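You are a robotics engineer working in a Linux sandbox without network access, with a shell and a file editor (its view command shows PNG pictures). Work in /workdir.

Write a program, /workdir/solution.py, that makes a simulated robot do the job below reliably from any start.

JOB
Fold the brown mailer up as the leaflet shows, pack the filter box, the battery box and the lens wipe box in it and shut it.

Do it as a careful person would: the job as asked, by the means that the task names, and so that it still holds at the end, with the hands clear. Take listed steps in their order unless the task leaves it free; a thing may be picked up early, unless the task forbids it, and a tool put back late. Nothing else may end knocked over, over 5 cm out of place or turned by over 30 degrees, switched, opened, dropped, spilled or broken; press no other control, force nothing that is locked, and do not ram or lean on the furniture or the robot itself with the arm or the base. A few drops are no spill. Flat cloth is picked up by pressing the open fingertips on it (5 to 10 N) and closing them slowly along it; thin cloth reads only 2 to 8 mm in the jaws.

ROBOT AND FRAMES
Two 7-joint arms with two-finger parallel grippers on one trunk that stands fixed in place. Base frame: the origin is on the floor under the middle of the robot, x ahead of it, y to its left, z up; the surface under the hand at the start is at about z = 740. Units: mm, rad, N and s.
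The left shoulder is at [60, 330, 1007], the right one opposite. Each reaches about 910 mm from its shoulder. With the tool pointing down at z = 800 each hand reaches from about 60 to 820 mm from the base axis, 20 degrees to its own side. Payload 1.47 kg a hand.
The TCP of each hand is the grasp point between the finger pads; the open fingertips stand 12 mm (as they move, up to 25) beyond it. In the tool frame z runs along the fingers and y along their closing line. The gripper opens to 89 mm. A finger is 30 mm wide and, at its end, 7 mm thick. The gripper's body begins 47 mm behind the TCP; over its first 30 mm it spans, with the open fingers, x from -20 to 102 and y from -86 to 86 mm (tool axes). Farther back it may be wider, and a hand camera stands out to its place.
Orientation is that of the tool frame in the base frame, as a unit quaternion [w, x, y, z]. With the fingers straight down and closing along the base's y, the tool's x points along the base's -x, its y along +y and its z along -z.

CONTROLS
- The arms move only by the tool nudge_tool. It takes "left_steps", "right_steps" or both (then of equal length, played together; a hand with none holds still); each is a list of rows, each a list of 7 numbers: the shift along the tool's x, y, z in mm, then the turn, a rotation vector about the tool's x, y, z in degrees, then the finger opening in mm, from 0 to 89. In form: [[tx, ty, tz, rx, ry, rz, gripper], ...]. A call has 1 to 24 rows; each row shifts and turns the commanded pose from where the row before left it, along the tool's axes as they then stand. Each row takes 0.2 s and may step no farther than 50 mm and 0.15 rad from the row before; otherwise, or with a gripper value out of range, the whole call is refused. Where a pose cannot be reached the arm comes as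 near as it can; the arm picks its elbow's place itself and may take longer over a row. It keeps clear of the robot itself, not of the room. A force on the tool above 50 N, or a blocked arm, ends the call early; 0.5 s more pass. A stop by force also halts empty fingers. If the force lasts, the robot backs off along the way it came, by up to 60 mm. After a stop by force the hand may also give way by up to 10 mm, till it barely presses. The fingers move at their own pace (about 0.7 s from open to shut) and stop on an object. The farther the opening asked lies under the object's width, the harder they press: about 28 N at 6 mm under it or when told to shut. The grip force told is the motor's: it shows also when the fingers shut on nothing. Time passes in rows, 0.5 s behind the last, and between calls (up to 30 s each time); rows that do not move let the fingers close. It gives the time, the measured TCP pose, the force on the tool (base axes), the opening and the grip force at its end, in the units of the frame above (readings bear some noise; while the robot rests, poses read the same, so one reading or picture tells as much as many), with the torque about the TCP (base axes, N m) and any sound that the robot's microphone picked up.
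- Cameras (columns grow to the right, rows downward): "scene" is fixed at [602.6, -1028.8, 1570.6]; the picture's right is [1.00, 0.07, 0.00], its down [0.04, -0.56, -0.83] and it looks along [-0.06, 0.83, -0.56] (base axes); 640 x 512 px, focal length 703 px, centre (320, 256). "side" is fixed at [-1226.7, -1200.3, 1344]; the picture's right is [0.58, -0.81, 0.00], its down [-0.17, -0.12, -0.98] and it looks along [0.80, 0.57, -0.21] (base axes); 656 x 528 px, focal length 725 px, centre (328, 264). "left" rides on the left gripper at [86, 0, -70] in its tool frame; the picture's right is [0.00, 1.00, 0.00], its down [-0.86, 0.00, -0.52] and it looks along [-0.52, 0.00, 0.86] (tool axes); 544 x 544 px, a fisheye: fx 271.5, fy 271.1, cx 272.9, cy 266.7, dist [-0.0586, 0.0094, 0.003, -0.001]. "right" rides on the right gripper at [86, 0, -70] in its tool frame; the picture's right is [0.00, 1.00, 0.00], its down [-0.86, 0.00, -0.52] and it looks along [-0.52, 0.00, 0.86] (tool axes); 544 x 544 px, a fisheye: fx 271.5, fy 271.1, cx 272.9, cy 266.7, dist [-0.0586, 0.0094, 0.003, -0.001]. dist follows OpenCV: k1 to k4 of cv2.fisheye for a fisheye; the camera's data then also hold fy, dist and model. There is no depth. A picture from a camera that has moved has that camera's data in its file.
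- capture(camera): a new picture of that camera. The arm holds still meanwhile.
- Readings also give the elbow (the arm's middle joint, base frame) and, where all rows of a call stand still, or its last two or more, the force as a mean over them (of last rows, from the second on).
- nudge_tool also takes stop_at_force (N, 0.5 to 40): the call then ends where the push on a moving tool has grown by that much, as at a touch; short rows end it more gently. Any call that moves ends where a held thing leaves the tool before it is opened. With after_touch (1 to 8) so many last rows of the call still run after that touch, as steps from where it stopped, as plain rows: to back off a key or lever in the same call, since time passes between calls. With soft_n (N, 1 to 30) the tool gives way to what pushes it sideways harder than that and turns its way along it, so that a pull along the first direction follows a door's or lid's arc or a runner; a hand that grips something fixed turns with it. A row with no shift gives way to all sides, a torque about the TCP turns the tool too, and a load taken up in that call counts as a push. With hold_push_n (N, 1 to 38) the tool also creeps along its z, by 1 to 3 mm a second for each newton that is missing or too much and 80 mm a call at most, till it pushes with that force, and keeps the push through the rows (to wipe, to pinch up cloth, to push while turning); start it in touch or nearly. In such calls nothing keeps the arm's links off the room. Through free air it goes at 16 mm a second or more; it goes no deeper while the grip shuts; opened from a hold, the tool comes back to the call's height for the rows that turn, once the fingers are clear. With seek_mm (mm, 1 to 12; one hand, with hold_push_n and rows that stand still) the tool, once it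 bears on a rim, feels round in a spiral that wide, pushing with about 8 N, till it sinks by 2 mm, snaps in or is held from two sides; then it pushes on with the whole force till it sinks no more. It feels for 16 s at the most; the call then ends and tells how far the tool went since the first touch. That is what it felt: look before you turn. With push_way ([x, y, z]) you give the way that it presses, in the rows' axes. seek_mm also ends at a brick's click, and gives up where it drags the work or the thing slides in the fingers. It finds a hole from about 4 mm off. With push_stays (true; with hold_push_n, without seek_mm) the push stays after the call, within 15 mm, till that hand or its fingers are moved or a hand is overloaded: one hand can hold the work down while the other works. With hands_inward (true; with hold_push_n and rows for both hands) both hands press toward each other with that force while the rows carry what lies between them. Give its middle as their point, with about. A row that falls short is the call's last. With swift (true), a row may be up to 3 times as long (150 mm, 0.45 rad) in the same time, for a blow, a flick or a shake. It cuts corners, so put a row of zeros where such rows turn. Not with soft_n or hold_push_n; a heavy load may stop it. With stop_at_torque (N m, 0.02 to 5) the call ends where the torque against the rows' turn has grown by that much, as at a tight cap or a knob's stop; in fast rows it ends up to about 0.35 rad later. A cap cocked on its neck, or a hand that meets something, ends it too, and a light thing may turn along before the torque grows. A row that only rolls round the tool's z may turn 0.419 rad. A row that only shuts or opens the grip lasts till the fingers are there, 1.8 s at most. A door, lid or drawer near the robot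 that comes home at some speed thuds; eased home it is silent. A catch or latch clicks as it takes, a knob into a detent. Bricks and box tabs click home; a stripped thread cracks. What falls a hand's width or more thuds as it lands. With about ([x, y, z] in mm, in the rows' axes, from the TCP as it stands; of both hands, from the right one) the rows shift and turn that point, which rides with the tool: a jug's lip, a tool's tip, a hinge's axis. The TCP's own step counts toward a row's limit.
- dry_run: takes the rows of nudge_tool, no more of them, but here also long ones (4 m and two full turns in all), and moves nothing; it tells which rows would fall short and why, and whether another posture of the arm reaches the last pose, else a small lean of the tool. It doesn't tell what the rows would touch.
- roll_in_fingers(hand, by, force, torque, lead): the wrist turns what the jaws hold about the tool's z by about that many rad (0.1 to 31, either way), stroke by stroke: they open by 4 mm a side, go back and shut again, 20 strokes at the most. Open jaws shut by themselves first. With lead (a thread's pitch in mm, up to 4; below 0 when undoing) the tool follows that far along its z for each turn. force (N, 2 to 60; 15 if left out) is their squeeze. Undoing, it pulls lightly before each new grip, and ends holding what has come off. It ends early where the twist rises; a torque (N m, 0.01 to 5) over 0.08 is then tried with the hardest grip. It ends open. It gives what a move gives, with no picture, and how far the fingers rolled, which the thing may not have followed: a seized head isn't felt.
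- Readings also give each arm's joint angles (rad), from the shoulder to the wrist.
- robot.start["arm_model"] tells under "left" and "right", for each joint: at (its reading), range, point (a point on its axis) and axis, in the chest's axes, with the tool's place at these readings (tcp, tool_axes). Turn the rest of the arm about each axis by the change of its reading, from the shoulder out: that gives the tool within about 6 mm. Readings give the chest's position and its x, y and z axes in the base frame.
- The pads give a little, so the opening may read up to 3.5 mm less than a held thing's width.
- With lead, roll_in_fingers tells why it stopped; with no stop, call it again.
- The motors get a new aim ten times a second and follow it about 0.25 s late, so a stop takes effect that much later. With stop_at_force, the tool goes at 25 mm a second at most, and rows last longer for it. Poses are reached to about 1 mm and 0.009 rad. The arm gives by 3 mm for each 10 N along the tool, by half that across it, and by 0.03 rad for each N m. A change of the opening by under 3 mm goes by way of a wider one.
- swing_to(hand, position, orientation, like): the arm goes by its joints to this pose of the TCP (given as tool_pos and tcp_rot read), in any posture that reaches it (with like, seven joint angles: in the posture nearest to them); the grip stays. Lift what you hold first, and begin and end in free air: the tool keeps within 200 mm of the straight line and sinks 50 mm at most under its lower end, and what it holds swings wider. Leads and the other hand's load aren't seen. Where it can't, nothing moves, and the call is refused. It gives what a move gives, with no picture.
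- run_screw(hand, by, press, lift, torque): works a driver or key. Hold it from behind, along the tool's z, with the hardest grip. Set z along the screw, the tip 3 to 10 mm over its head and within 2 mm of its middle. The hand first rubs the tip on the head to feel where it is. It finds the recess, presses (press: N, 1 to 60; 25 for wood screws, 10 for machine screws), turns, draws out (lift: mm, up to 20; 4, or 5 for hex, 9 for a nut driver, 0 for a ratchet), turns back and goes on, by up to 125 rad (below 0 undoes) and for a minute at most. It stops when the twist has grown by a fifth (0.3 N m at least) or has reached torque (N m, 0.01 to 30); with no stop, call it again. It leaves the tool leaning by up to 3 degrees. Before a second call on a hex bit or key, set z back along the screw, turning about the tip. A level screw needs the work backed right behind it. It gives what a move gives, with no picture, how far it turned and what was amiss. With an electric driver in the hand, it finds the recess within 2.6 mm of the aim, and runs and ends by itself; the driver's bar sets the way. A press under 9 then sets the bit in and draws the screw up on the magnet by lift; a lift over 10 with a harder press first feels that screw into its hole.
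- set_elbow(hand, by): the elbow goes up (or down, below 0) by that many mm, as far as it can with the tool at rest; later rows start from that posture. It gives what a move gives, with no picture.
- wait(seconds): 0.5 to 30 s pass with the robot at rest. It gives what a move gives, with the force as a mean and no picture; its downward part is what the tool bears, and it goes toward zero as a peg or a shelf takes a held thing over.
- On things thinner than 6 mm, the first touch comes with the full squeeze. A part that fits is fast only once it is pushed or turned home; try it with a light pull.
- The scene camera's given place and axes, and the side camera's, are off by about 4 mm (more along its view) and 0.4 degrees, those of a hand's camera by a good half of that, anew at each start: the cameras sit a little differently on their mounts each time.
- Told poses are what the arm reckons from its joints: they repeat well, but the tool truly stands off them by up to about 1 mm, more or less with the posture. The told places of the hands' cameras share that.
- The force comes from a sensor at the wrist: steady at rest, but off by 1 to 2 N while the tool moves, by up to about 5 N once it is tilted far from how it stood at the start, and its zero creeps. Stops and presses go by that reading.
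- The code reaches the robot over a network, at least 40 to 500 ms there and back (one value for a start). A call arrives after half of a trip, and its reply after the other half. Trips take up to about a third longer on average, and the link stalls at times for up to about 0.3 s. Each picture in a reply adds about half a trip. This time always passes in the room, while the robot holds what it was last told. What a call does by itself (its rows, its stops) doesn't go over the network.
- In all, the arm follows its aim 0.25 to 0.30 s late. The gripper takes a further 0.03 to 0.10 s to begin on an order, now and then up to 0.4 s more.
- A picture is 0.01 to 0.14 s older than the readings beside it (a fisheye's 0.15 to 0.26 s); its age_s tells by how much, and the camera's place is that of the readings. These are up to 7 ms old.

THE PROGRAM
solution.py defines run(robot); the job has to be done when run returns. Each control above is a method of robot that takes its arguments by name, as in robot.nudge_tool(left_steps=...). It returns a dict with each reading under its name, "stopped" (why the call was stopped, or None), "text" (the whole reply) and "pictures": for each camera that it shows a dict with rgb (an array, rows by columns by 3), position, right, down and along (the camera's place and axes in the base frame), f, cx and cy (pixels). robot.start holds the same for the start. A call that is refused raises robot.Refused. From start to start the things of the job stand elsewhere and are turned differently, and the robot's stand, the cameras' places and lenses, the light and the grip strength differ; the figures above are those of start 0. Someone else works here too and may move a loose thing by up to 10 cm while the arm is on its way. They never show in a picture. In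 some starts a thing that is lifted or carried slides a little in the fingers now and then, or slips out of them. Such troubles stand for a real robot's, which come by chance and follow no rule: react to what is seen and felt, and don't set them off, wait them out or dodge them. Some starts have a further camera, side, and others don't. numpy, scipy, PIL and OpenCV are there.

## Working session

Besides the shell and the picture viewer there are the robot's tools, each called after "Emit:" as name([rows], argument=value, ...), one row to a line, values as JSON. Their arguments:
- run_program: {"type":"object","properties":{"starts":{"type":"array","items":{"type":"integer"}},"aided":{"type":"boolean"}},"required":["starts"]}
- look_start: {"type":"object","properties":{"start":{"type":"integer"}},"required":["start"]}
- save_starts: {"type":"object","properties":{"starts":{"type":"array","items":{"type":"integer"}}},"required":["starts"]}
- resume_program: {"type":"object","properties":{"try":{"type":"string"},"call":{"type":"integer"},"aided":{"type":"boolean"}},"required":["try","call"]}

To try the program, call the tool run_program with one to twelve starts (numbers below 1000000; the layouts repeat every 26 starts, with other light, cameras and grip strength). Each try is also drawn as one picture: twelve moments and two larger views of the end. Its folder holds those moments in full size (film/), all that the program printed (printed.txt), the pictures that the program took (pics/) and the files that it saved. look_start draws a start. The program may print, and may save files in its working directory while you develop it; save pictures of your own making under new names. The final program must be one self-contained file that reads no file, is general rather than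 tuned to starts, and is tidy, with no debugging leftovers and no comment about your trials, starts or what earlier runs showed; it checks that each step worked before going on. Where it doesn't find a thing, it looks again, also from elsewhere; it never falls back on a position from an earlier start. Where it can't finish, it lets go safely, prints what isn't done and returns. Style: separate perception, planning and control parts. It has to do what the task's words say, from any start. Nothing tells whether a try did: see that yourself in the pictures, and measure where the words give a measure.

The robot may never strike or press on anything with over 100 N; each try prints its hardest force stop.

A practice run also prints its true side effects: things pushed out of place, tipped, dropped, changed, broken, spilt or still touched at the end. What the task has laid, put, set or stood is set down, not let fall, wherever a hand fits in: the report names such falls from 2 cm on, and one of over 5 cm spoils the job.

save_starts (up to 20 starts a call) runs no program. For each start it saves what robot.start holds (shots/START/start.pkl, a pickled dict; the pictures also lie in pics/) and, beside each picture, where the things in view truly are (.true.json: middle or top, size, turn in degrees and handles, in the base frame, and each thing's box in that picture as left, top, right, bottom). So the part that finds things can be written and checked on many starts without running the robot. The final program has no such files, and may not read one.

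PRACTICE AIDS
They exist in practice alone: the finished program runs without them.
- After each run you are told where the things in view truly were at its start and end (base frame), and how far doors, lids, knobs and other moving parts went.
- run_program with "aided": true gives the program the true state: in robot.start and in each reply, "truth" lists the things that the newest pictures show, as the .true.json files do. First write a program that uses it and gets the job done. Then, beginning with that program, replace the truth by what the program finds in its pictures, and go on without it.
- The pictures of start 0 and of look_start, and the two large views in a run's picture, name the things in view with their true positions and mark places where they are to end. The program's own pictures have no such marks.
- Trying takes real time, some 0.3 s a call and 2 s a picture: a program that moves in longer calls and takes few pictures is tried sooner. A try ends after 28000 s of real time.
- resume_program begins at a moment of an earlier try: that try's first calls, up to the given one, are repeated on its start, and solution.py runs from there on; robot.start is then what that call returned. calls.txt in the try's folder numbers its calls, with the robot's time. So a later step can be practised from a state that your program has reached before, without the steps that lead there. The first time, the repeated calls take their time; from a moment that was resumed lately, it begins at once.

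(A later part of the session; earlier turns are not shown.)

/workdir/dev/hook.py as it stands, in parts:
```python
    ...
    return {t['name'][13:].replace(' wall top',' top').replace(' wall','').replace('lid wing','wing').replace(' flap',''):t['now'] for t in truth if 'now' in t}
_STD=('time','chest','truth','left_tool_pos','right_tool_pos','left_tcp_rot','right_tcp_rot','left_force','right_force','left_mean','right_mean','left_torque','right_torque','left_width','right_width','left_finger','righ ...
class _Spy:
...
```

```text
truly, at the start (base frame, mm): brown mailer middle [496.0, -37.0, 741.0], turned -71.0 degrees; filter box middle [527.0, 239.0, 748.0], turned 44.0 degrees; brown mailer inside top [499.0, -36.0, 743.0], turned -71.0 degrees; battery box middle [448.0, -329.0, 751.0], turned -108.0 degrees; lens wipe box middle [712.0, -243.0, 749.0], turned 3.0 degrees; brown mailer left back ear middle [542.0, 109.0, 741.0], turned to 0.0 degrees (shut 90.0, open 0.0); brown mailer left inner wall middle [430.0, 151.0, 741.0], turned to 0.0 degrees (shut 90.0, open 0.0); brown mailer left wall top middle [442.0, 119.0, 741.0], turned to 0.0 degrees (shut 90.0, open 0.0); brown mailer left lid wing middle [635.0, 128.0, 741.0], turned to 0.0 degrees (shut 90.0, open 0.0); brown mailer left outer wall middle [453.0, 86.0, 741.0], turned to 0.0 degrees (shut 90.0, open 0.0); brown mailer right front ear middle [449.0, -183.0, 741.0], turned to -0.0 degrees (shut 90.0, open 0.0); brown mailer back wall middle [584.0, -6.0, 741.0], turned to -0.0 degrees (shut 90.0, open 0.0); brown mailer left front ear middle [369.0, 49.0, 741.0], turned to -0.0 degrees (shut 90.0, open 0.0); brown mailer lid middle [670.0, 23.0, 741.0], turned to -0.0 degrees (shut 90.0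, open 0.0); brown mailer right wall top middle [549.0, -193.0, 741.0], turned to 0.0 degrees (shut 90.0, open 0.0); brown mailer right outer wall middle [538.0, -160.0, 741.0], turned to 0.0 degrees (shut 90.0, open 0.0)
truly, at the end (base frame, mm): brown mailer middle [496.0, -29.0, 741.0], turned -84.0 degrees; filter box middle [473.0, -27.0, 751.0], turned 6.0 degrees; brown mailer inside top [500.0, -29.0, 743.0], turned -84.0 degrees; battery box middle [510.0, 31.0, 754.0], turned 96.0 degrees; lens wipe box middle [519.0, -79.0, 752.0], turned 98.0 degrees; brown mailer left wall top middle [486.0, 65.0, 805.0], turned to 86.9 degrees (shut 90.0, open 0.0); brown mailer right wall top middle [506.0, -124.0, 805.0], turned to 88.0 degrees (shut 90.0, open 0.0); brown mailer left front ear middle [452.0, 62.0, 772.0], turned to 89.5 degrees (shut 90.0, open 0.0); brown mailer left lid wing middle [487.0, 58.0, 780.0], turned to 88.2 degrees (shut 90.0, open 0.0); brown mailer right front ear middle [471.0, -127.0, 772.0], turned to 89.5 degrees (shut 90.0, open 0.0); brown mailer left outer wall middle [486.0, 69.0, 773.0], turned to 89.6 degrees (shut 90.0, open 0.0); brown mailer left inner wall middle [486.0, 62.0, 774.0], turned to 93.3 degrees (shut 90.0, open 0.0); brown mailer lid middle [497.0, -29.0, 804.0], turned to 90.5 degrees (shut 90.0, open 0.0); brown mailer right lid wing middle [506.0, -116.0, 780.0], turned to 88.2 degrees (shut 90.0, open 0.0); brown mailer right inner wall middle [505.0, -121.0, 774.0], turned to 92.2 degrees (shut 90.0, open 0.0); brown mailer right outer wall middle [506.0, -127.0, 773.0], turned to 89.6 degrees (shut 90.0, open 0.0)
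truly, parts that move: brown mailer left back ear turns from 90 (shut) to 0 (open) degrees: 0 at the start, -1.2 to 146.8 on the way, 89.5 at the end; brown mailer left inner wall turns from 90 (shut) to 0 (open) degrees: 0 at the start, 0 to 139.8 on the way, 93.3 at the end; brown mailer left wall top turns from 90 (shut) to 0 (open) degrees: 0 at the start, -2.5 to 88.7 on the way, 86.9 at the end; brown mailer left lid wing turns from 90 (shut) to 0 (open) degrees: 0 at the start, 0 to 89 on the way, 88.2 at the end; brown mailer left outer wall turns from 90 (shut) to 0 (open) degrees: 0 at the start, -0.1 to 90.5 on the way, 89.6 at the end; brown mailer right front ear turns from 90 (shut) to 0 (open) degrees: -0 at the start, -0.7 to 150.2 on the way, 89.5 at the end; brown mailer back wall turns from 90 (shut) to 0 (open) degrees: -0 at the start, -0.1 to 136.2 on the way, 90.1 at the end; brown mailer left front ear turns from 90 (shut) to 0 (open) degrees: -0 at the start, -2 to 148.3 on the way, 89.5 at the end
Trying again: the filter box is not where it was.
The mailer is folded, packed and shut.

start 7: the program ran to its end; ended at 709 s after 259 calls; force stops 1, the hardest at 50 N; side effects: none; picture: runs/057_start7/film.png
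truly, at the start (base frame, mm): brown mailer middle [530.0, -183.0, 741.0], turned -65.0 degrees; filter box middle [507.0, 243.0, 748.0], turned -2.0 degrees; brown mailer inside top [534.0, -182.0, 743.0], turned -65.0 degrees; battery box middle [799.0, -301.0, 751.0], turned 64.0 degrees; lens wipe box middle [734.0, -392.0, 749.0], turned -17.0 degrees; brown mailer right front ear middle [499.0, -333.0, 741.0], turned to -0.0 degrees (shut 90.0, open 0.0); brown mailer left inner wall middle [447.0, -3.0, 741.0], turned to 0.0 degrees (shut 90.0, open 0.0); brown mailer front wall middle [446.0, -222.0, 741.0], turned to 0.0 degrees (shut 90.0, open 0.0); brown mailer left back ear middle [562.0, -34.0, 741.0], turned to 0.0 degrees (shut 90.0, open 0.0); brown mailer left wall top middle [461.0, -34.0, 741.0], turned to 0.0 degrees (shut 90.0, open 0.0); brown mailer left outer wall middle [476.0, -65.0, 741.0], turned to 0.0 degrees (shut 90.0, open 0.0); brown mailer right outer wall middle [585.0, -301.0, 741.0], turned to 0.0 degrees (shut 90.0, open 0.0); brown mailer left lid wing middle [652.0, -5.0, 741.0], turned to 0.0 degrees (shut 90.0, open 0.0); brown mailer right wall top middle [600.0, -333.0, 741.0], turned to 0.0 degrees (shut 90.0, open 0.0); brown mailer right inner wall middle [614.0, -364.0, 741.0], turned to 0.0 degrees (shut 90.0, open 0.0); brown mailer left front ear middle [396.0, -111.0, 741.0], turned to -0.0 degrees (shut 90.0, open 0.0)
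truly, at the end (base frame, mm): brown mailer middle [503.0, -31.0, 741.0], turned -87.0 degrees; filter box middle [508.0, 357.0, 748.0], turned 39.0 degrees; brown mailer inside top [507.0, -31.0, 743.0], turned -87.0 degrees; battery box middle [799.0, -301.0, 751.0], turned 64.0 degrees; lens wipe box middle [734.0, -392.0, 749.0], turned -17.0 degrees; brown mailer right inner wall middle [511.0, -192.0, 817.0], turned to 27.2 degrees (shut 90.0, open 0.0); brown mailer left inner wall middle [495.0, 133.0, 804.0], turned to 51.8 degrees (shut 90.0, open 0.0); brown mailer left lid wing middle [606.0, 84.0, 856.0], turned to 0.2 degrees (shut 90.0, open 0.0); brown mailer left front ear middle [455.0, 63.0, 778.0], turned to 85.6 degrees (shut 90.0, open 0.0); brown mailer right front ear middle [465.0, -132.0, 778.0], turned to 82.6 degrees (shut 90.0, open 0.0); brown mailer tuck flap middle [645.0, -24.0, 936.0], turned to -0.0 degrees (shut 90.0, open 0.0); brown mailer right wall top middle [511.0, -179.0, 786.0], turned to 0.9 degrees (shut 90.0, open 0.0); brown mailer right lid wing middle [617.0, -136.0, 856.0], turned to 0.2 degrees (shut 90.0, open 0.0); brown mailer left wall top middle [495.0, 126.0, 772.0], turned to 2.4 degrees (shut 90.0, open 0.0); brown mailer lid middle [611.0, -26.0, 855.0], turned to -0.3 degrees (shut 90.0, open 0.0); brown mailer front wall middle [433.0, -35.0, 772.0], turned to 74.3 degrees (shut 90.0, open 0.0)
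truly, parts that move: brown mailer right front ear turns from 90 (shut) to 0 (open) degrees: -0 at the start, -0.6 to 143.2 on the way, 82.6 at the end; brown mailer left inner wall turns from 90 (shut) to 0 (open) degrees: 0 at the start, 0 to 93.9 on the way, 51.8 at the end; brown mailer front wall turns from 90 (shut) to 0 (open) degrees: 0 at the start, -0.1 to 135.7 on the way, 74.3 at the end; brown mailer left back ear turns from 90 (shut) to 0 (open) degrees: 0 at the start, -1.2 to 145.3 on the way, 83.5 at the end; brown mailer left wall top turns from 90 (shut) to 0 (open) degrees: 0 at the start, -2.1 to 12.8 on the way, 2.4 at the end; brown mailer left outer wall turns from 90 (shut) to 0 (open) degrees: 0 at the start, -0.1 to 81.1 on the way, 27.5 at the end; brown mailer right outer wall turns from 90 (shut) to 0 (open) degrees: 0 at the start, -0.3 to 81.3 on the way, 42 at the end; brown mailer left lid wing turns from 90 (shut) to 0 (open) degrees: 0 at the start, 0 to 0.3 on the way, 0.2 at the end
Trying again: a move was stopped: stopped in row 1 (right hand): the force on the tool passed its limit at 50 N (the readings are from after the stop); the commanded pose is now the measured one.
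Trying again: the left hand did not get hold of the side wall.
Trying again: the left hand did not get hold of the side wall.
Not done: the left side wall could not be folded.

start 15: the program ran to its end; ended at 1141 s after 453 calls; force stops 0; side effects: none; picture: runs/057_start15/film.png
truly, at the start (base frame, mm): brown mailer middle [560.0, 44.0, 741.0], turned -84.0 degrees; filter box middle [518.0, 348.0, 748.0], turned 78.0 degrees; brown mailer inside top [564.0, 44.0, 743.0], turned -84.0 degrees; battery box middle [749.0, -136.0, 751.0], turned 112.0 degrees; lens wipe box middle [714.0, -250.0, 749.0], turned 32.0 degrees; brown mailer left front ear middle [457.0, 156.0, 741.0], turned to -0.0 degrees (shut 90.0, open 0.0); brown mailer left wall top middle [544.0, 208.0, 741.0], turned to 0.0 degrees (shut 90.0, open 0.0); brown mailer left inner wall middle [540.0, 242.0, 741.0], turned to 0.0 degrees (shut 90.0, open 0.0); brown mailer left outer wall middle [547.0, 173.0, 741.0], turned to 0.0 degrees (shut 90.0, open 0.0); brown mailer front wall middle [468.0, 34.0, 741.0], turned to 0.0 degrees (shut 90.0, open 0.0); brown mailer left back ear middle [639.0, 175.0, 741.0], turned to 0.0 degrees (shut 90.0, open 0.0); brown mailer back wall middle [653.0, 53.0, 741.0], turned to -0.0 degrees (shut 90.0, open 0.0); brown mailer right front ear middle [482.0, -88.0, 741.0], turned to -0.0 degrees (shut 90.0, open 0.0); brown mailer left lid wing middle [734.0, 172.0, 741.0], turned to 0.0 degrees (shut 90.0, open 0.0)
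truly, at the end (base frame, mm): brown mailer middle [511.0, -23.0, 741.0], turned -86.0 degrees; filter box middle [487.0, -18.0, 751.0], turned 4.0 degrees; battery box middle [527.0, 38.0, 754.0], turned 93.0 degrees; lens wipe box middle [532.0, -73.0, 752.0], turned 96.0 degrees; brown mailer left wall top middle [505.0, 72.0, 805.0], turned to 86.9 degrees (shut 90.0, open 0.0); brown mailer right wall top middle [518.0, -118.0, 805.0], turned to 82.7 degrees (shut 90.0, open 0.0); brown mailer left front ear middle [469.0, 69.0, 773.0], turned to 89.5 degrees (shut 90.0, open 0.0); brown mailer left lid wing middle [505.0, 64.0, 780.0], turned to 88.4 degrees (shut 90.0, open 0.0); brown mailer right lid wing middle [517.0, -111.0, 780.0], turned to 88.3 degrees (shut 90.0, open 0.0); brown mailer lid middle [511.0, -23.0, 804.0], turned to 89.5 degrees (shut 90.0, open 0.0); brown mailer left outer wall middle [504.0, 75.0, 773.0], turned to 89.6 degrees (shut 90.0, open 0.0); brown mailer left inner wall middle [505.0, 68.0, 774.0], turned to 93.1 degrees (shut 90.0, open 0.0); brown mailer right inner wall middle [518.0, -115.0, 774.0], turned to 97.3 degrees (shut 90.0, open 0.0); brown mailer right outer wall middle [518.0, -121.0, 773.0], turned to 89.6 degrees (shut 90.0, open 0.0); brown mailer tuck flap middle [452.0, -27.0, 775.0], turned to 90.0 degrees (shut 90.0, open 0.0); brown mailer front wall middle [449.0, -27.0, 773.0], turned to 87.6 degrees (shut 90.0, open 0.0)
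truly, parts that move: brown mailer left front ear turns from 90 (shut) to 0 (open) degrees: -0 at the start, -1.8 to 148.5 on the way, 89.5 at the end; brown mailer left wall top turns from 90 (shut) to 0 (open) degrees: 0 at the start, -2.4 to 88.6 on the way, 86.9 at the end; brown mailer left inner wall turns from 90 (shut) to 0 (open) degrees: 0 at the start, -0.1 to 137.6 on the way, 93.1 at the end; brown mailer left outer wall turns from 90 (shut) to 0 (open) degrees: 0 at the start, -0.1 to 90.5 on the way, 89.6 at the end; brown mailer front wall turns from 90 (shut) to 0 (open) degrees: 0 at the start, -0.1 to 135.7 on the way, 87.6 at the end; brown mailer left back ear turns from 90 (shut) to 0 (open) degrees: 0 at the start, -2.1 to 143.2 on the way, 89.6 at the end; brown mailer back wall turns from 90 (shut) to 0 (open) degrees: -0 at the start, -0.1 to 135.9 on the way, 91.2 at the end; brown mailer right front ear turns from 90 (shut) to 0 (open) degrees: -0 at the start, -0.8 to 150.1 on the way, 89.5 at the end
Trying again: a move was stopped: stopped in row 11 (right hand): the held thing left the tool; the commanded pose is now the measured one.
Trying again: a move was stopped: stopped in row 18 (right hand): the held thing left the tool; the commanded pose is now the measured one.
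The mailer is folded, packed and shut.

start 20: the program ran to its end; ended at 425 s after 148 calls; force stops 0; side effects: none; picture: runs/057_start20/film.png
truly, at the start (base frame, mm): brown mailer middle [582.0, 33.0, 741.0], turned 40.0 degrees; filter box middle [534.0, 376.0, 748.0], turned -154.0 degrees; brown mailer inside top [579.0, 36.0, 743.0], turned 40.0 degrees; battery box middle [524.0, -203.0, 751.0], turned 120.0 degrees; lens wipe box middle [677.0, -242.0, 749.0], turned 81.0 degrees; brown mailer left inner wall middle [429.0, -94.0, 741.0], turned to 0.0 degrees (shut 90.0, open 0.0); brown mailer left wall top middle [455.0, -72.0, 741.0], turned to 0.0 degrees (shut 90.0, open 0.0); brown mailer left outer wall middle [482.0, -50.0, 741.0], turned to 0.0 degrees (shut 90.0, open 0.0); brown mailer left front ear middle [546.0, -116.0, 741.0], turned to -0.0 degrees (shut 90.0, open 0.0); brown mailer left lid wing middle [379.0, 106.0, 741.0], turned to 0.0 degrees (shut 90.0, open 0.0); brown mailer lid middle [464.0, 175.0, 741.0], turned to -0.0 degrees (shut 90.0, open 0.0); brown mailer left back ear middle [429.0, 26.0, 741.0], turned to 0.0 degrees (shut 90.0, open 0.0); brown mailer tuck flap middle [408.0, 243.0, 741.0], turned to -0.0 degrees (shut 90.0, open 0.0); brown mailer back wall middle [523.0, 105.0, 741.0], turned to -0.0 degrees (shut 90.0, open 0.0); brown mailer front wall middle [641.0, -38.0, 741.0], turned to 0.0 degrees (shut 90.0, open 0.0); brown mailer right lid wing middle [549.0, 246.0, 741.0], turned to 0.0 degrees (shut 90.0, open 0.0)
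truly, at the end (base frame, mm): brown mailer middle [554.0, -56.0, 742.0], turned 12.0 degrees; filter box middle [534.0, 376.0, 748.0], turned -154.0 degrees; brown mailer inside top [553.0, -52.0, 743.0], turned 12.0 degrees; battery box middle [445.0, -432.0, 751.0], turned 50.0 degrees; lens wipe box middle [649.0, -435.0, 749.0], turned 50.0 degrees; brown mailer lid middle [515.0, 124.0, 742.0], turned to 0.0 degrees (shut 90.0, open 0.0); brown mailer front wall middle [574.0, -147.0, 742.0], turned to -0.0 degrees (shut 90.0, open 0.0); brown mailer back wall middle [534.0, 35.0, 742.0], turned to -0.0 degrees (shut 90.0, open 0.0); brown mailer left front ear middle [454.0, -172.0, 742.0], turned to 0.0 degrees (shut 90.0, open 0.0); brown mailer tuck flap middle [496.0, 210.0, 742.0], turned to 0.0 degrees (shut 90.0, open 0.0); brown mailer left outer wall middle [427.0, -84.0, 742.0], turned to 0.0 degrees (shut 90.0, open 0.0); brown mailer right lid wing middle [623.0, 149.0, 742.0], turned to 0.0 degrees (shut 90.0, open 0.0); brown mailer left lid wing middle [407.0, 102.0, 742.0], turned to 0.0 degrees (shut 90.0, open 0.0); brown mailer left wall top middle [393.0, -91.0, 742.0], turned to 0.0 degrees (shut 90.0, open 0.0); brown mailer right back ear middle [654.0, 60.0, 742.0], turned to -0.0 degrees (shut 90.0, open 0.0); brown mailer left back ear middle [415.0, 8.0, 742.0], turned to 0.0 degrees (shut 90.0, open 0.0)
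truly, parts that move: brown mailer left inner wall turns from 90 (shut) to 0 (open) degrees: 0 at the start, 0 to 0 on the way, -0 at the end; brown mailer left wall top turns from 90 (shut) to 0 (open) degrees: 0 at the start, 0 to 0 on the way, 0 at the end; brown mailer left outer wall turns from 90 (shut) to 0 (open) degrees: 0 at the start, 0 to 0 on the way, 0 at the end; brown mailer left front ear turns from 90 (shut) to 0 (open) degrees: -0 at the start, -0 to -0 on the way, 0 at the end; brown mailer left lid wing turns from 90 (shut) to 0 (open) degrees: 0 at the start, 0 to 0 on the way, 0 at the end; brown mailer lid turns from 90 (shut) to 0 (open) degrees: -0 at the start, -0 to -0 on the way, 0 at the end; brown mailer left back ear turns from 90 (shut) to 0 (open) degrees: 0 at the start, 0 to 0 on the way, 0 at the end; brown mailer tuck flap turns from 90 (shut) to 0 (open) degrees: -0 at the start, -0 to -0 on the way, 0 at the end
Trying again: the battery box has moved.
Trying again: the hands cannot get at the blank.
Trying again: the hands cannot get at the blank.
Trying again: the hands cannot get at the blank.
Trying again: the hands cannot get at the blank.
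Trying again: the hands cannot get at the blank.
Trying again: the hands cannot get at the blank.
Trying again: the hands cannot get at the blank.
Trying again: the hands cannot get at the blank.
Trying again: the hands cannot get at the blank.
Not done: the blank could not be slid to where it can be folded.

start 23: the program ran to its end; ended at 1037 s after 422 calls; force stops 0; side effects: none; picture: runs/057_start23/film.png
truly, at the start (base frame, mm): brown mailer middle [501.0, 43.0, 741.0], turned -127.0 degrees; filter box middle [488.0, 381.0, 748.0], turned -36.0 degrees; brown mailer inside top [504.0, 41.0, 743.0], turned -127.0 degrees; battery box middle [493.0, -202.0, 751.0], turned -70.0 degrees; lens wipe box middle [404.0, -224.0, 749.0], turned 161.0 degrees; brown mailer left front ear middle [503.0, 196.0, 741.0], turned to -0.0 degrees (shut 90.0, open 0.0); brown mailer front wall middle [428.0, 100.0, 741.0], turned to 0.0 degrees (shut 90.0, open 0.0); brown mailer left outer wall middle [580.0, 146.0, 741.0], turned to 0.0 degrees (shut 90.0, open 0.0); brown mailer left wall top middle [601.0, 174.0, 741.0], turned to 0.0 degrees (shut 90.0, open 0.0); brown mailer left inner wall middle [622.0, 201.0, 741.0], turned to 0.0 degrees (shut 90.0, open 0.0); brown mailer right inner wall middle [380.0, -115.0, 741.0], turned to 0.0 degrees (shut 90.0, open 0.0); brown mailer right wall top middle [401.0, -88.0, 741.0], turned to 0.0 degrees (shut 90.0, open 0.0); brown mailer right back ear middle [499.0, -110.0, 741.0], turned to 0.0 degrees (shut 90.0, open 0.0); brown mailer right outer wall middle [422.0, -60.0, 741.0], turned to 0.0 degrees (shut 90.0, open 0.0); brown mailer right lid wing middle [581.0, -157.0,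 741.0], turned to 0.0 degrees (shut 90.0, open 0.0); brown mailer right front ear middle [354.0, 2.0, 741.0], turned to -0.0 degrees (shut 90.0, open 0.0)
truly, at the end (base frame, mm): brown mailer middle [488.0, -31.0, 741.0], turned -86.0 degrees; filter box middle [464.0, -31.0, 751.0], turned -86.0 degrees; brown mailer inside top [492.0, -31.0, 743.0], turned -86.0 degrees; battery box middle [502.0, 28.0, 754.0], turned -87.0 degrees; lens wipe box middle [508.0, -82.0, 752.0], turned -86.0 degrees; brown mailer left wall top middle [482.0, 64.0, 805.0], turned to 86.5 degrees (shut 90.0, open 0.0); brown mailer right wall top middle [494.0, -126.0, 805.0], turned to 86.4 degrees (shut 90.0, open 0.0); brown mailer left front ear middle [448.0, 62.0, 772.0], turned to 89.5 degrees (shut 90.0, open 0.0); brown mailer right front ear middle [460.0, -128.0, 772.0], turned to 89.5 degrees (shut 90.0, open 0.0); brown mailer left lid wing middle [488.0, 57.0, 781.0], turned to 88.1 degrees (shut 90.0, open 0.0); brown mailer right lid wing middle [499.0, -118.0, 781.0], turned to 88.9 degrees (shut 90.0, open 0.0); brown mailer lid middle [495.0, -31.0, 804.0], turned to 94.6 degrees (shut 90.0, open 0.0); brown mailer left outer wall middle [482.0, 67.0, 773.0], turned to 89.6 degrees (shut 90.0, open 0.0); brown mailer left inner wall middle [482.0, 61.0, 774.0], turned to 93.7 degrees (shut 90.0, open 0.0); brown mailer right inner wall middle [494.0, -122.0, 774.0], turned to 93.1 degrees (shut 90.0, open 0.0); brown mailer right outer wall middle [495.0, -129.0, 773.0], turned to 89.6 degrees (shut 90.0, open 0.0)
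truly, parts that move: brown mailer left front ear turns from 90 (shut) to 0 (open) degrees: -0 at the start, -2.6 to 148.8 on the way, 89.5 at the end; brown mailer front wall turns from 90 (shut) to 0 (open) degrees: 0 at the start, 0 to 136.4 on the way, 89.4 at the end; brown mailer left outer wall turns from 90 (shut) to 0 (open) degrees: 0 at the start, -0.9 to 90.5 on the way, 89.6 at the end; brown mailer left wall top turns from 90 (shut) to 0 (open) degrees: 0 at the start, -2.7 to 88.2 on the way, 86.5 at the end; brown mailer left inner wall turns from 90 (shut) to 0 (open) degrees: 0 at the start, 0 to 140.6 on the way, 93.7 at the end; brown mailer right inner wall turns from 90 (shut) to 0 (open) degrees: 0 at the start, 0 to 140.4 on the way, 93.1 at the end; brown mailer right wall top turns from 90 (shut) to 0 (open) degrees: 0 at the start, -2.6 to 89 on the way, 86.4 at the end; brown mailer right back ear turns from 90 (shut) to 0 (open) degrees: 0 at the start, -0.8 to 144.2 on the way, 89.6 at the end
The mailer is folded, packed and shut.
```

```bash
cd /workdir; for s in 1 5; do echo == $s; grep -v "enter\|load" runs/057_start$s/log.txt | tail -48 | cut -c1-200 | head -32; done
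```

```text
== 1
   >> stops so far: 1, the hardest at 50 N
661.4 #233 lift 0.5 [-3.8 -1.5  1.1] [ 0.9 -1.7 24.8] | Lin=91 Lout=4
   >> stops so far: 1, the hardest at 50 N
   >> stops so far: 1, the hardest at 50 N
667.4 #235 lifting [-0.7 -1.9  0.3] | Lin=63 Lout=64 Ltop=4
   >> stops so far: 1, the hardest at 50 N
   >> stops so far: 1, the hardest at 50 N
   >> stops so far: 1, the hardest at 50 N
675.7 #238 grasp side wall 0.0 [ 0.   0.5 -0.4] | Lin=55 Lout=28 Ltop=2 ~=493,-26,741_y-87
   !! TROUBLE the left hand did not get hold of the side wall
   >> stops so far: 1, the hardest at 50 N
   >> stops so far: 1, the hardest at 50 N
   >> stops so far: 1, the hardest at 50 N
   >> stops so far: 1, the hardest at 50 N
   >> stops so far: 1, the hardest at 50 N
692.0 #245 look | Lin=52 Ltop=1 ~=491,-27,741_y-87
      seen [491.9 -27.3 -87. ] f=74 Rfe=85 b=68 Rbe=85 lid=1 Lfe=87 Lbe=87 Rout=42 Rtop=4 Rin=22 Lout=26 Ltop=11 Lin=40
   >> stops so far: 1, the hardest at 50 N
   >> stops so far: 1, the hardest at 50 N
   >> stops so far: 1, the hardest at 50 N
709.6 #249 touched [-0.5 -0.4  0.3] | Lout=25 ~=492,-27,741_y-87
   >> stops so far: 1, the hardest at 50 N
   >> stops so far: 1, the hardest at 50 N
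713.3 #251 held [-0.4 -0.6 -0.7] [-1.7 -1.2 25.3] |
   >> stops so far: 1, the hardest at 50 N
   >> stops so far: 1, the hardest at 50 N
   >> stops so far: 1, the hardest at 50 N
723.0 #255 lift 1.0 [-1.1  0.6  1.7] [ 1.3 -1.6 24.6] | Lin=89 Lout=4 Ltop=6 ~=492,-26,741_y-87
   >> stops so far: 1, the hardest at 50 N
724.3 #256 lift 1.0 [-2.9 -0.5  2.4] [ 1.4 -1.5 24.6] | Lin=91 Ltop=7
   >> stops so far: 1, the hardest at 50 N
725.5 #257 lift 1.0 [-3.8  0.6  1.8] [ 1.3 -1.7 24.8] | Lin=93
== 5
   >> stops so far: 1, the hardest at 50 N
603.6 #224 lift 1.2 [-2.2 -1.2  0.4] [ 0.8 -1.4 23.9] | Lin=90 Lout=7
   >> stops so far: 1, the hardest at 50 N
   >> stops so far: 1, the hardest at 50 N
609.5 #226 lifting [-0.4 -1.6 -0.5] | Lin=53 Lout=71 Ltop=3
   >> stops so far: 1, the hardest at 50 N
   >> stops so far: 1, the hardest at 50 N
   >> stops so far: 1, the hardest at 50 N
617.5 #229 grasp side wall 0.0 [-0.8  0.   0.6] | Lin=50 Lout=30 Ltop=1 ~=497,-46,741_y-88
   !! TROUBLE the left hand did not get hold of the side wall
   >> stops so far: 1, the hardest at 50 N
   >> stops so far: 1, the hardest at 50 N
   >> stops so far: 1, the hardest at 50 N
   >> stops so far: 1, the hardest at 50 N
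   >> stops so far: 1, the hardest at 50 N
632.5 #236 look | Lin=49 ~=496,-46,741_y-88
      seen [495.5 -45.5 -88.1] f=74 Rfe=87 b=68 Rbe=85 lid=0 Lfe=84 Lbe=86 Rout=43 Rtop=5 Rin=23 Lout=30 Ltop=11 Lin=38
   >> stops so far: 1, the hardest at 50 N
   >> stops so far: 1, the hardest at 50 N
   >> stops so far: 1, the hardest at 50 N
649.1 #240 touched [-0.  -0.4 -0.2] |
   >> stops so far: 1, the hardest at 50 N
   >> stops so far: 1, the hardest at 50 N
652.2 #242 held [ 0.5 -0.5 -0.8] [-2.3 -1.9 26.4] |
   >> stops so far: 1, the hardest at 50 N
   >> stops so far: 1, the hardest at 50 N
   >> stops so far: 1, the hardest at 50 N
661.6 #246 lift 1.2 [-0.3 -1.4  1.6] [ 0.8 -2.  24.1] | Lin=87 Lout=8 Ltop=7
   >> stops so far: 1, the hardest at 50 N
662.7 #247 lift 1.2 [-0.6 -1.6  1.4] [ 0.6 -2.1 23.8] | Lin=90 Lout=9
   >> stops so far: 1, the hardest at 50 N
663.8 #248 lift 1.2 [-3.1 -1.6  2.5] [ 0.8 -2.  23.9] | Lin=91
```

```bash
cd /workdir && cut -c1-220 runs/057_start20/log.txt | head -70
```

```text
 16.7 #8 survey 396.0 [-1.2  0.9  2.   0.2 -0.1 -0.3] [-1.5 -0.   1.8  0.1 -0.1 -0.1] | bat=524,-203,751_y120 fil=534,376,748_y-154 len=677,-242,749_y81 ~=582,33,741_y40
      seen [580.9  33.4  39.6]
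 16.7 #8 arrange [504. -20. -90.] 36 battery box lens wipe box |
 26.5 #9 enter right 0.1 |
 32.5 #12 hover battery box 40.6 1.7 81.6 | bat=478,-244,751_y118
   !! TROUBLE the battery box has moved
 36.5 #14 enter right 1.7 | bat=448,-269,751_y118
 41.8 #17 hover lens wipe box 3.5 0.0 78.0 |
 47.7 #20 gripped 47.2 | len=678,-242,749_y81
 53.7 #22 set down [-0.8 -0.2 -0.2] 47.2 | len=649,-435,749_y50
 79.8 #34 survey 396.0 [-1.3  0.9  2.3  0.2 -0.1 -0.3] [-1.8  0.4  1.7  0.2 -0.  -0. ] |
      seen [581.   33.4  39.6]
 79.8 #34 arrange [504. -20. -90.] 35 battery box |
 89.6 #35 enter right 0.1 |
 95.7 #38 hover battery box 0.4 0.3 87.4 |
102.1 #41 gripped 43.9 | bat=448,-268,751_y118
108.1 #43 set down [0.8 0.5 0.9] 43.9 | bat=445,-432,751_y50
132.2 #55 survey 396.0 [-1.2  0.9  1.9  0.2 -0.1 -0.3] [-1.5  0.2  1.6  0.2 -0.1 -0.1] |
      seen [580.9  33.5  39.6]
132.2 #55 arrange [504. -20. -90.] 36 |
141.1 #56 enter left 1.1 |
150.4 #59 cage left 0.0 |
150.4 #59 enter right 0.1 |
161.8 #62 cage right 0.6 |
163.8 #63 caged [-0.1  0.4  0.5] [-0.2 -1.5  2.8] |
167.7 #64 slid [-0.2 -0.2  0.3] [1.5 0.4 3. ] | ~=554,-56,742_y12
196.7 #76 survey 396.0 [-1.1  0.8  1.7  0.1 -0.1 -0.3] [-2.2  1.6  0.8  0.3  0.  -0. ] |
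      seen [553.  -55.6  12.2]
196.7 #76 arrange [504. -20. -90.] 27 |
   !! TROUBLE the hands cannot get at the blank
221.9 #84 survey 396.0 [-1.3  0.8  1.5  0.1 -0.1 -0.3] [-2.3  1.8  1.1  0.3  0.1 -0. ] |
      seen [553.  -55.5  12.2]
221.9 #84 arrange [504. -20. -90.] 27 |
   !! TROUBLE the hands cannot get at the blank
247.0 #92 survey 396.0 [-1.2  0.8  1.8  0.2 -0.1 -0.3] [-2.3  1.4  1.2  0.3  0.  -0. ] |
      seen [553.1 -55.5  12.3]
247.0 #92 arrange [504. -20. -90.] 27 |
   !! TROUBLE the hands cannot get at the blank
272.3 #100 survey 396.0 [-1.3  0.8  1.8  0.1 -0.1 -0.3] [-2.3  1.9  1.2  0.4  0.  -0. ] |
      seen [552.9 -55.6  12.3]
272.3 #100 arrange [504. -20. -90.] 27 |
   !! TROUBLE the hands cannot get at the blank
297.2 #108 survey 396.0 [-1.1  0.7  2.1  0.2 -0.1 -0.3] [-2.4  1.5  1.3  0.3  0.1  0. ] |
      seen [553.1 -55.4  12.3]
297.2 #108 arrange [504. -20. -90.] 27 |
   !! TROUBLE the hands cannot get at the blank
322.2 #116 survey 396.0 [-1.5  0.9  1.8  0.2 -0.1 -0.3] [-2.2  1.6  1.2  0.3  0.  -0. ] |
      seen [553.  -55.6  12.3]
322.2 #116 arrange [504. -20. -90.] 27 |
   !! TROUBLE the hands cannot get at the blank
347.3 #124 survey 396.0 [-1.3  0.8  2.1  0.2 -0.1 -0.3] [-2.5  1.7  1.4  0.3  0.  -0. ] |
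      seen [552.9 -55.5  12.3]
347.3 #124 arrange [504. -20. -90.] 27 |
   !! TROUBLE the hands cannot get at the blank
372.7 #132 survey 396.0 [-1.2  1.   1.9  0.2 -0.1 -0.3] [-2.3  1.6  1.3  0.3  0.1 -0. ] |
      seen [553.1 -55.6  12.3]
372.7 #132 arrange [504. -20. -90.] 27 |
   !! TROUBLE the hands cannot get at the blank
398.0 #140 survey 396.0 [-1.4  0.8  1.8  0.2 -0.1 -0.3] [-2.2  1.6  1.2  0.3  0.  -0. ] |
      seen [553.  -55.5  12.3]
398.0 #140 arrange [504. -20. -90.] 27 |
   !! TROUBLE the hands cannot get at the blank
423.2 #148 survey 396.0 [-1.4  0.9  1.6  0.1 -0.1 -0.2] [-2.1  1.9  0.9  0.3  0.  -0. ] |
      seen [553.1 -55.4  12.3]
   !! TROUBLE the blank could not be slid to where it can be folded
```

```bash
cd /workdir && sed -i "s/_STD=('time',/_STD=('stops so far','time',/" dev/hook.py; for s in 1 2 5 7; do echo == $s; grep -v "stops so far" runs/057_start$s/log.txt | grep -B14 -A3 "TROUBLE a move was stopped" | cut -c1-200; done; echo; echo == ok; for s in 3 6; do grep -v "stops so far" runs/057_start$s/log.txt | grep -B8 -A2 "grasp side" | cut -c1-200; done
```

```text
== 1
525.6 #182 grasp side wall 2.8 [-3.5 -0.5  0. ] | Rin=54 Rout=7
533.0 #184 peak [ 0.9 -0.5 -8.3] | Lout=3 Rbe=86 Rfe=87 Rin=8 Rout=81 Rtop=-2 ~=493,-26,746_y-87_t3
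554.7 #194 look | Rfe=85 Rin=24 Rout=43 Rtop=3 ~=493,-26,741_y-87
      seen [493.5 -26.5 -87.3] f=74 Rfe=83 b=69 Rbe=84 lid=-0 Lfe=87 Lbe=85 Rout=42 Rtop=4 Rin=25
561.2 #195 enter right 0.1 | Rbe=83
572.3 #198 touched [-1.7 -0.4  0.3] |
575.8 #200 held [-1.5 -0.8 -0.6] [-1.3 -1.2 25.7] |
575.8 #200 enter left 0.2 |
585.6 #204 lift 1.3 [-6.4 -0.7  2.4] [ 0.9 -1.2 25.1] | Lout=1
586.6 #205 lift 1.3 [-8.  -0.   2.4] [ 0.8 -1.3 25. ] |
591.7 #206 lifting [-2.1 -0.4  0.1] | Lin=52 Lout=8 Ltop=12
599.8 #209 grasp side wall 3.2 [ 4.   1.3 -0.5] | Lin=54 Ltop=11 Rout=42
607.2 #211 peak [-0.4  1.2 -8.9] | Lfe=86 Lin=10 Lout=80 Ltop=-3 ~=493,-26,746_y-87_t3
   >> stopped in row 1 (right hand): the force on the tool passed its limit at 50 N (the readings are from after the stop); the commanded pose is now the me
   !! TROUBLE a move was stopped: stopped in row 1 (right hand): the force on the tool passed its limit at 50 N (the readings are from after the stop); the commanded pose is now the measured one
627.7 #221 look | Lfe=84 Lin=25 Lout=42 Ltop=1 ~=492,-26,741_y-87
      seen [492.6 -26.8 -87. ] f=74 Rfe=84 b=69 Rbe=85 lid=0 Lfe=88 Lbe=86 Rout=43 Rtop=3 Rin=23 Lout=43 Ltop=1 Lin=25
634.3 #222 enter right 0.1 | Rbe=82
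== 2
541.6 #205 grasp side wall 2.6 [-0.7 -0.4  0.8] | Rin=59 Rout=5 ~=500,-24,741_y-87
548.5 #207 peak [ 1.7 -0.4 -7.7] | Lout=2 Rbe=86 Rfe=87 Rin=9 Rout=82 Rtop=-3 ~=500,-24,745_y-87_t2
568.4 #217 look | Rfe=85 Rin=27 Rout=43 Rtop=1 ~=500,-25,741_y-87
      seen [500.8 -25.5 -87.2] f=74 Rfe=83 b=66 Rbe=83 lid=0 Lfe=86 Lbe=85 Rout=42 Rtop=5 Rin=24
574.0 #218 enter right 0.1 | Rbe=84
584.4 #221 touched [ 0.6  1.  -0.9] |
587.4 #223 held [ 1.2  0.8 -1.5] [-1.8 -0.6 25.9] |
587.4 #223 enter left 0.2 |
596.3 #227 lift 1.2 [-7.  -0.5  3. ] [ 1.5 -1.9 25.1] | Lout=1
597.1 #228 lift 1.2 [-8.5 -1.4  3.6] [ 1.5 -2.1 25.2] |
601.9 #229 lifting [-1.7 -0.   0.9] | Lin=61 Lout=2 Ltop=11
609.2 #232 grasp side wall 3.3 [ 1.2 -0.6  0.5] | Lin=59 Lout=5 Ltop=10
616.3 #234 peak [-0.8  0.9 -7.4] | Lbe=86 Lfe=87 Lin=9 Lout=82 Ltop=-3 ~=500,-24,745_y-87_t2
   >> stopped in row 1 (right hand): the force on the tool passed its limit at 50 N (the readings are from after the stop); the commanded pose is now the me
   !! TROUBLE a move was stopped: stopped in row 1 (right hand): the force on the tool passed its limit at 50 N (the readings are from after the stop); the commanded pose is now the measured one
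635.4 #244 look | Lbe=83 Lfe=85 Lin=27 Lout=43 Ltop=1 ~=500,-24,741_y-87
      seen [500.  -25.2 -86.9] f=74 Rfe=84 b=65 Rbe=84 lid=1 Lfe=86 Lbe=86 Rout=42 Rtop=5 Rin=23 Lout=44 Ltop=1 Lin=26
641.1 #245 enter right 0.1 | Rout=42
== 5
476.8 #173 grasp side wall 2.9 [-3.1  0.6  0. ] | Rin=58 Rout=6
483.9 #175 peak [ 1.   0.7 -8.2] | Lbe=81 Lout=2 Rbe=86 Rin=9 Rout=83 Rtop=-3 ~=496,-47,745_y-89_t2
504.2 #185 look | Rin=26 Rout=43 Rtop=1 ~=496,-47,741_y-89
      seen [495.5 -46.5 -88.7] f=74 Rfe=84 b=68 Rbe=84 lid=0 Lfe=85 Lbe=85 Rout=43 Rtop=3 Rin=25
510.1 #186 enter right 0.1 | Rbe=82
520.6 #189 touched [-0.1 -0.6 -0. ] |
523.7 #191 held [ 0.2 -0.8 -0.8] [-3.1 -1.7 26.2] |
523.7 #191 enter left 0.2 |
533.0 #195 lift 1.6 [-4.4 -1.3  2.5] [ 1.  -2.1 23.8] | Lout=1
533.8 #196 lift 1.6 [-8.1 -0.8  3.1] [ 1.  -2.1 23.7] |
538.7 #197 lifting [-3.6 -1.5  5.9] | Lin=64 Ltop=9
546.3 #200 grasp side wall 3.2 [1.8 1.7 0.9] | Lin=60 Lout=5 Ltop=10
553.5 #202 peak [-1.6  1.3 -8.1] | Lbe=86 Lfe=87 Lin=10 Lout=81 Ltop=-2 ~=496,-46,744_y-88_t2
   >> stopped in row 1 (right hand): the force on the tool passed its limit at 50 N (the readings are from after the stop); the commanded pose is now the me
   !! TROUBLE a move was stopped: stopped in row 1 (right hand): the force on the tool passed its limit at 50 N (the readings are from after the stop); the commanded pose is now the measured one
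572.6 #212 look | Lfe=86 Lin=28 Lout=43 Ltop=1 ~=496,-46,741_y-88
      seen [495.4 -45.5 -88.2] f=74 Rfe=86 b=68 Rbe=84 lid=1 Lfe=85 Lbe=85 Rout=43 Rtop=4 Rin=24 Lout=44 Ltop=2 Lin=24
578.6 #213 enter right 0.1 | Rbe=81
== 7
487.1 #172 grasp side wall 2.8 [-2.6 -1.2  1. ] | Rin=59 Rout=6 Rtop=9 ~=505,-30,741_y-87
494.2 #174 peak [ 1.1  1.2 -7.7] | Lout=2 Rbe=86 Rfe=87 Rin=10 Rout=81 Rtop=-2 ~=505,-31,745_y-87_t2
515.2 #184 look | Rfe=83 Rin=27 Rout=43 Rtop=1 ~=505,-31,741_y-87
      seen [505.8 -30.9 -87.3] f=75 Rfe=83 b=68 Rbe=83 lid=-0 Lfe=84 Lbe=85 Rout=42 Rtop=4 Rin=25
521.2 #185 enter right 0.1 | Rbe=83
532.8 #188 touched [ 0.1  0.3 -0. ] |
536.0 #190 held [-0.1  0.1 -0.6] [-1.6 -0.8 23.1] |
536.0 #190 enter left 0.2 |
545.2 #194 lift 0.9 [-6.2 -0.7  2.8] [ 0.3 -0.9 24.5] | Lout=1
546.1 #195 lift 0.9 [-8.4 -1.5  4. ] [ 0.4 -0.9 24.3] |
551.0 #196 lifting [-1.8 -0.2  0.7] | Lin=56 Lout=5 Ltop=13
558.6 #199 grasp side wall 2.8 [ 2.4 -0.3  0.1] | Lbe=83 Lin=55 Lout=7 Ltop=12
565.7 #201 peak [-0.7  0.5 -7.8] | Lbe=86 Lfe=87 Lin=9 Lout=81 Ltop=-2 ~=505,-30,746_y-87_t3
   >> stopped in row 1 (right hand): the force on the tool passed its limit at 50 N (the readings are from after the stop); the commanded pose is now the me
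   !! TROUBLE a move was stopped: stopped in row 1 (right hand): the force on the tool passed its limit at 50 N (the readings are from after the stop); the commanded pose is now the measured one
585.1 #211 look | Lfe=86 Lin=25 Lout=43 Ltop=2 ~=505,-30,741_y-87
      seen [505.7 -30.5 -87.1] f=75 Rfe=83 b=68 Rbe=83 lid=-0 Lfe=85 Lbe=86 Rout=42 Rtop=4 Rin=24 Lout=43 Ltop=2 Lin=24
591.2 #212 enter right 0.1 | Rout=42

== ok
      seen [ 468.  -105.   -90.5] f=74 Rfe=83 b=68 Rbe=82 lid=-0 Lfe=83 Lbe=82
492.4 #183 enter left 0.1 |
502.7 #186 touched [1.4 0.3 0.2] |
505.8 #188 held [ 1.   0.4 -0.5] [-2.3  1.8 24.8] |
505.8 #188 enter right 0.2 |
514.9 #192 lift 1.1 [ 6.5 -0.   1.5] [-1.7 -2.4 24.9] | ~=469,-106,741_y-91
515.7 #193 lift 1.1 [ 8.9 -0.4  1.9] [-1.7 -2.4 24.7] |
520.5 #194 lifting [ 3.5 -1.8  5.4] | Rin=64 Rtop=8 ~=469,-105,741_y-91
528.0 #197 grasp side wall 2.9 [-2.7  0.5  0. ] | Rin=59 Rout=6 Rtop=9 ~=469,-106,741_y-91
534.9 #199 peak [ 0.8  0.4 -8.4] | Lout=2 Rbe=86 Rfe=87 Rin=10 Rout=81 Rtop=-3 ~=469,-106,745_y-91_t2
554.3 #209 look | Rbe=83 Rfe=86 Rin=28 Rout=43 Rtop=1 ~=469,-107,741_y-91
--
560.3 #210 enter right 0.4 |
570.7 #213 touched [ 1.1  0.2 -0.1] |
573.7 #215 held [ 1.   0.3 -0.8] [-1.5 -0.1 23.4] |
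573.7 #215 enter left 0.2 |
582.9 #219 lift 1.0 [-4.3 -0.2  3.3] [-0.5 -1.3 23. ] | Lout=1 Rout=42
583.7 #220 lift 1.0 [-6.9 -0.3  3.9] [-0.2 -1.3 23. ] |
584.5 #221 lift 1.0 [-8.5 -1.6  4.9] [-0.3 -1.4 23. ] |
589.3 #222 lifting [-1.6 -0.3  0.9] | Lin=57 Lout=6 Ltop=11
596.8 #225 grasp side wall 3.2 [ 4.1  1.4 -0.1] | Ltop=10
603.7 #227 peak [-0.3  0.2 -7.8] | Lbe=85 Lfe=86 Lin=11 Lout=80 Ltop=-2 ~=469,-106,745_y-91_t2
625.0 #237 look | Lfe=84 Lin=27 Lout=41 Ltop=1 ~=469,-106,741_y-90
      seen [491.9 -28.6 -86.2] f=74 Rfe=82 b=67 Rbe=83 lid=-1 Lfe=87 Lbe=83
449.8 #168 enter left 0.1 |
460.2 #171 touched [ 1.2 -0.7  0.3] | Rout=0
463.2 #173 held [ 1.1 -0.6 -0.8] [-2.   1.8 24.8] |
463.2 #173 enter right 0.1 |
471.9 #177 lift 0.9 [ 7.2 -0.4  1.9] [-1.6 -2.1 24.7] | Rfe=86 ~=492,-29,741_y-86
472.7 #178 lift 0.9 [ 8.7 -1.3  2.3] [-1.8 -2.1 25. ] |
477.5 #179 lifting [ 3.5 -1.8  5.8] | Rin=64 Rtop=10
484.9 #182 grasp side wall 2.6 [-1.3 -1.1  1.3] | Rin=59 Rout=6
492.0 #184 peak [ 1.  -0.1 -7.6] | Lout=2 Rbe=86 Rfe=87 Rin=9 Rout=82 Rtop=-3 ~=492,-30,745_y-86_t2
511.8 #194 look | Rin=27 Rout=43 Rtop=1 ~=491,-30,741_y-87
--
517.5 #195 enter right 0.1 | Rbe=83
528.0 #198 touched [-0.5  0.9 -0. ] | Lbe=84
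531.0 #200 held [-0.2  0.2 -0.6] [-0.9 -1.1 23.7] |
531.0 #200 enter left 0.2 |
540.2 #204 lift 1.2 [-5.1  0.4  3. ] [ 1.4 -0.8 24.4] | Lout=1
541.0 #205 lift 1.2 [-7.4 -0.7  3.9] [ 1.4 -0.9 24.3] |
541.8 #206 lift 1.2 [-8.8 -0.2  4.1] [ 1.5 -0.9 24.5] |
546.5 #207 lifting [-1.5  0.2  0.6] | Lin=60 Lout=3 Ltop=10
553.9 #210 grasp side wall 2.6 [ 3.5 -0.   0.6] | Lin=59 Lout=5
560.9 #212 peak [-0.2 -0.4 -7.2] | Lbe=85 Lin=10 Lout=81 Ltop=-2 Rfe=86 ~=492,-29,745_y-87_t2
580.2 #222 look | Lin=27 Lout=42 Ltop=1 ~=491,-29,741_y-86
```

```bash
cd /workdir && sed -n 196,222p runs/057_start1/calls.txt | cut -c1-330; ls runs/057_start1
```

```text
196 567.8 s swing_to
197 570.4 s nudge_tool
198 572.3 s nudge_tool
199 574.1 s nudge_tool
200 575.8 s nudge_tool
201 579.0 s swing_to
202 581.7 s nudge_tool
203 583.6 s nudge_tool
204 585.6 s nudge_tool
205 586.6 s nudge_tool
206 591.7 s nudge_tool
207 594.0 s nudge_tool
208 598.4 s nudge_tool
209 599.8 s nudge_tool
210 603.5 s nudge_tool
211 607.2 s wait
212 609.2 s nudge_tool
213 610.7 s nudge_tool
214 611.9 s nudge_tool
215 614.1 s nudge_tool
216 616.5 s nudge_tool
217 623.1 s swing_to
218 626.1 s swing_to
219 627.7 s nudge_tool
220 628.0 s capture
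221 628.5 s capture
222 634.3 s swing_to
calls.txt
film
film.png
log.txt
pics
pics.pkl
printed.txt
solution.py
```

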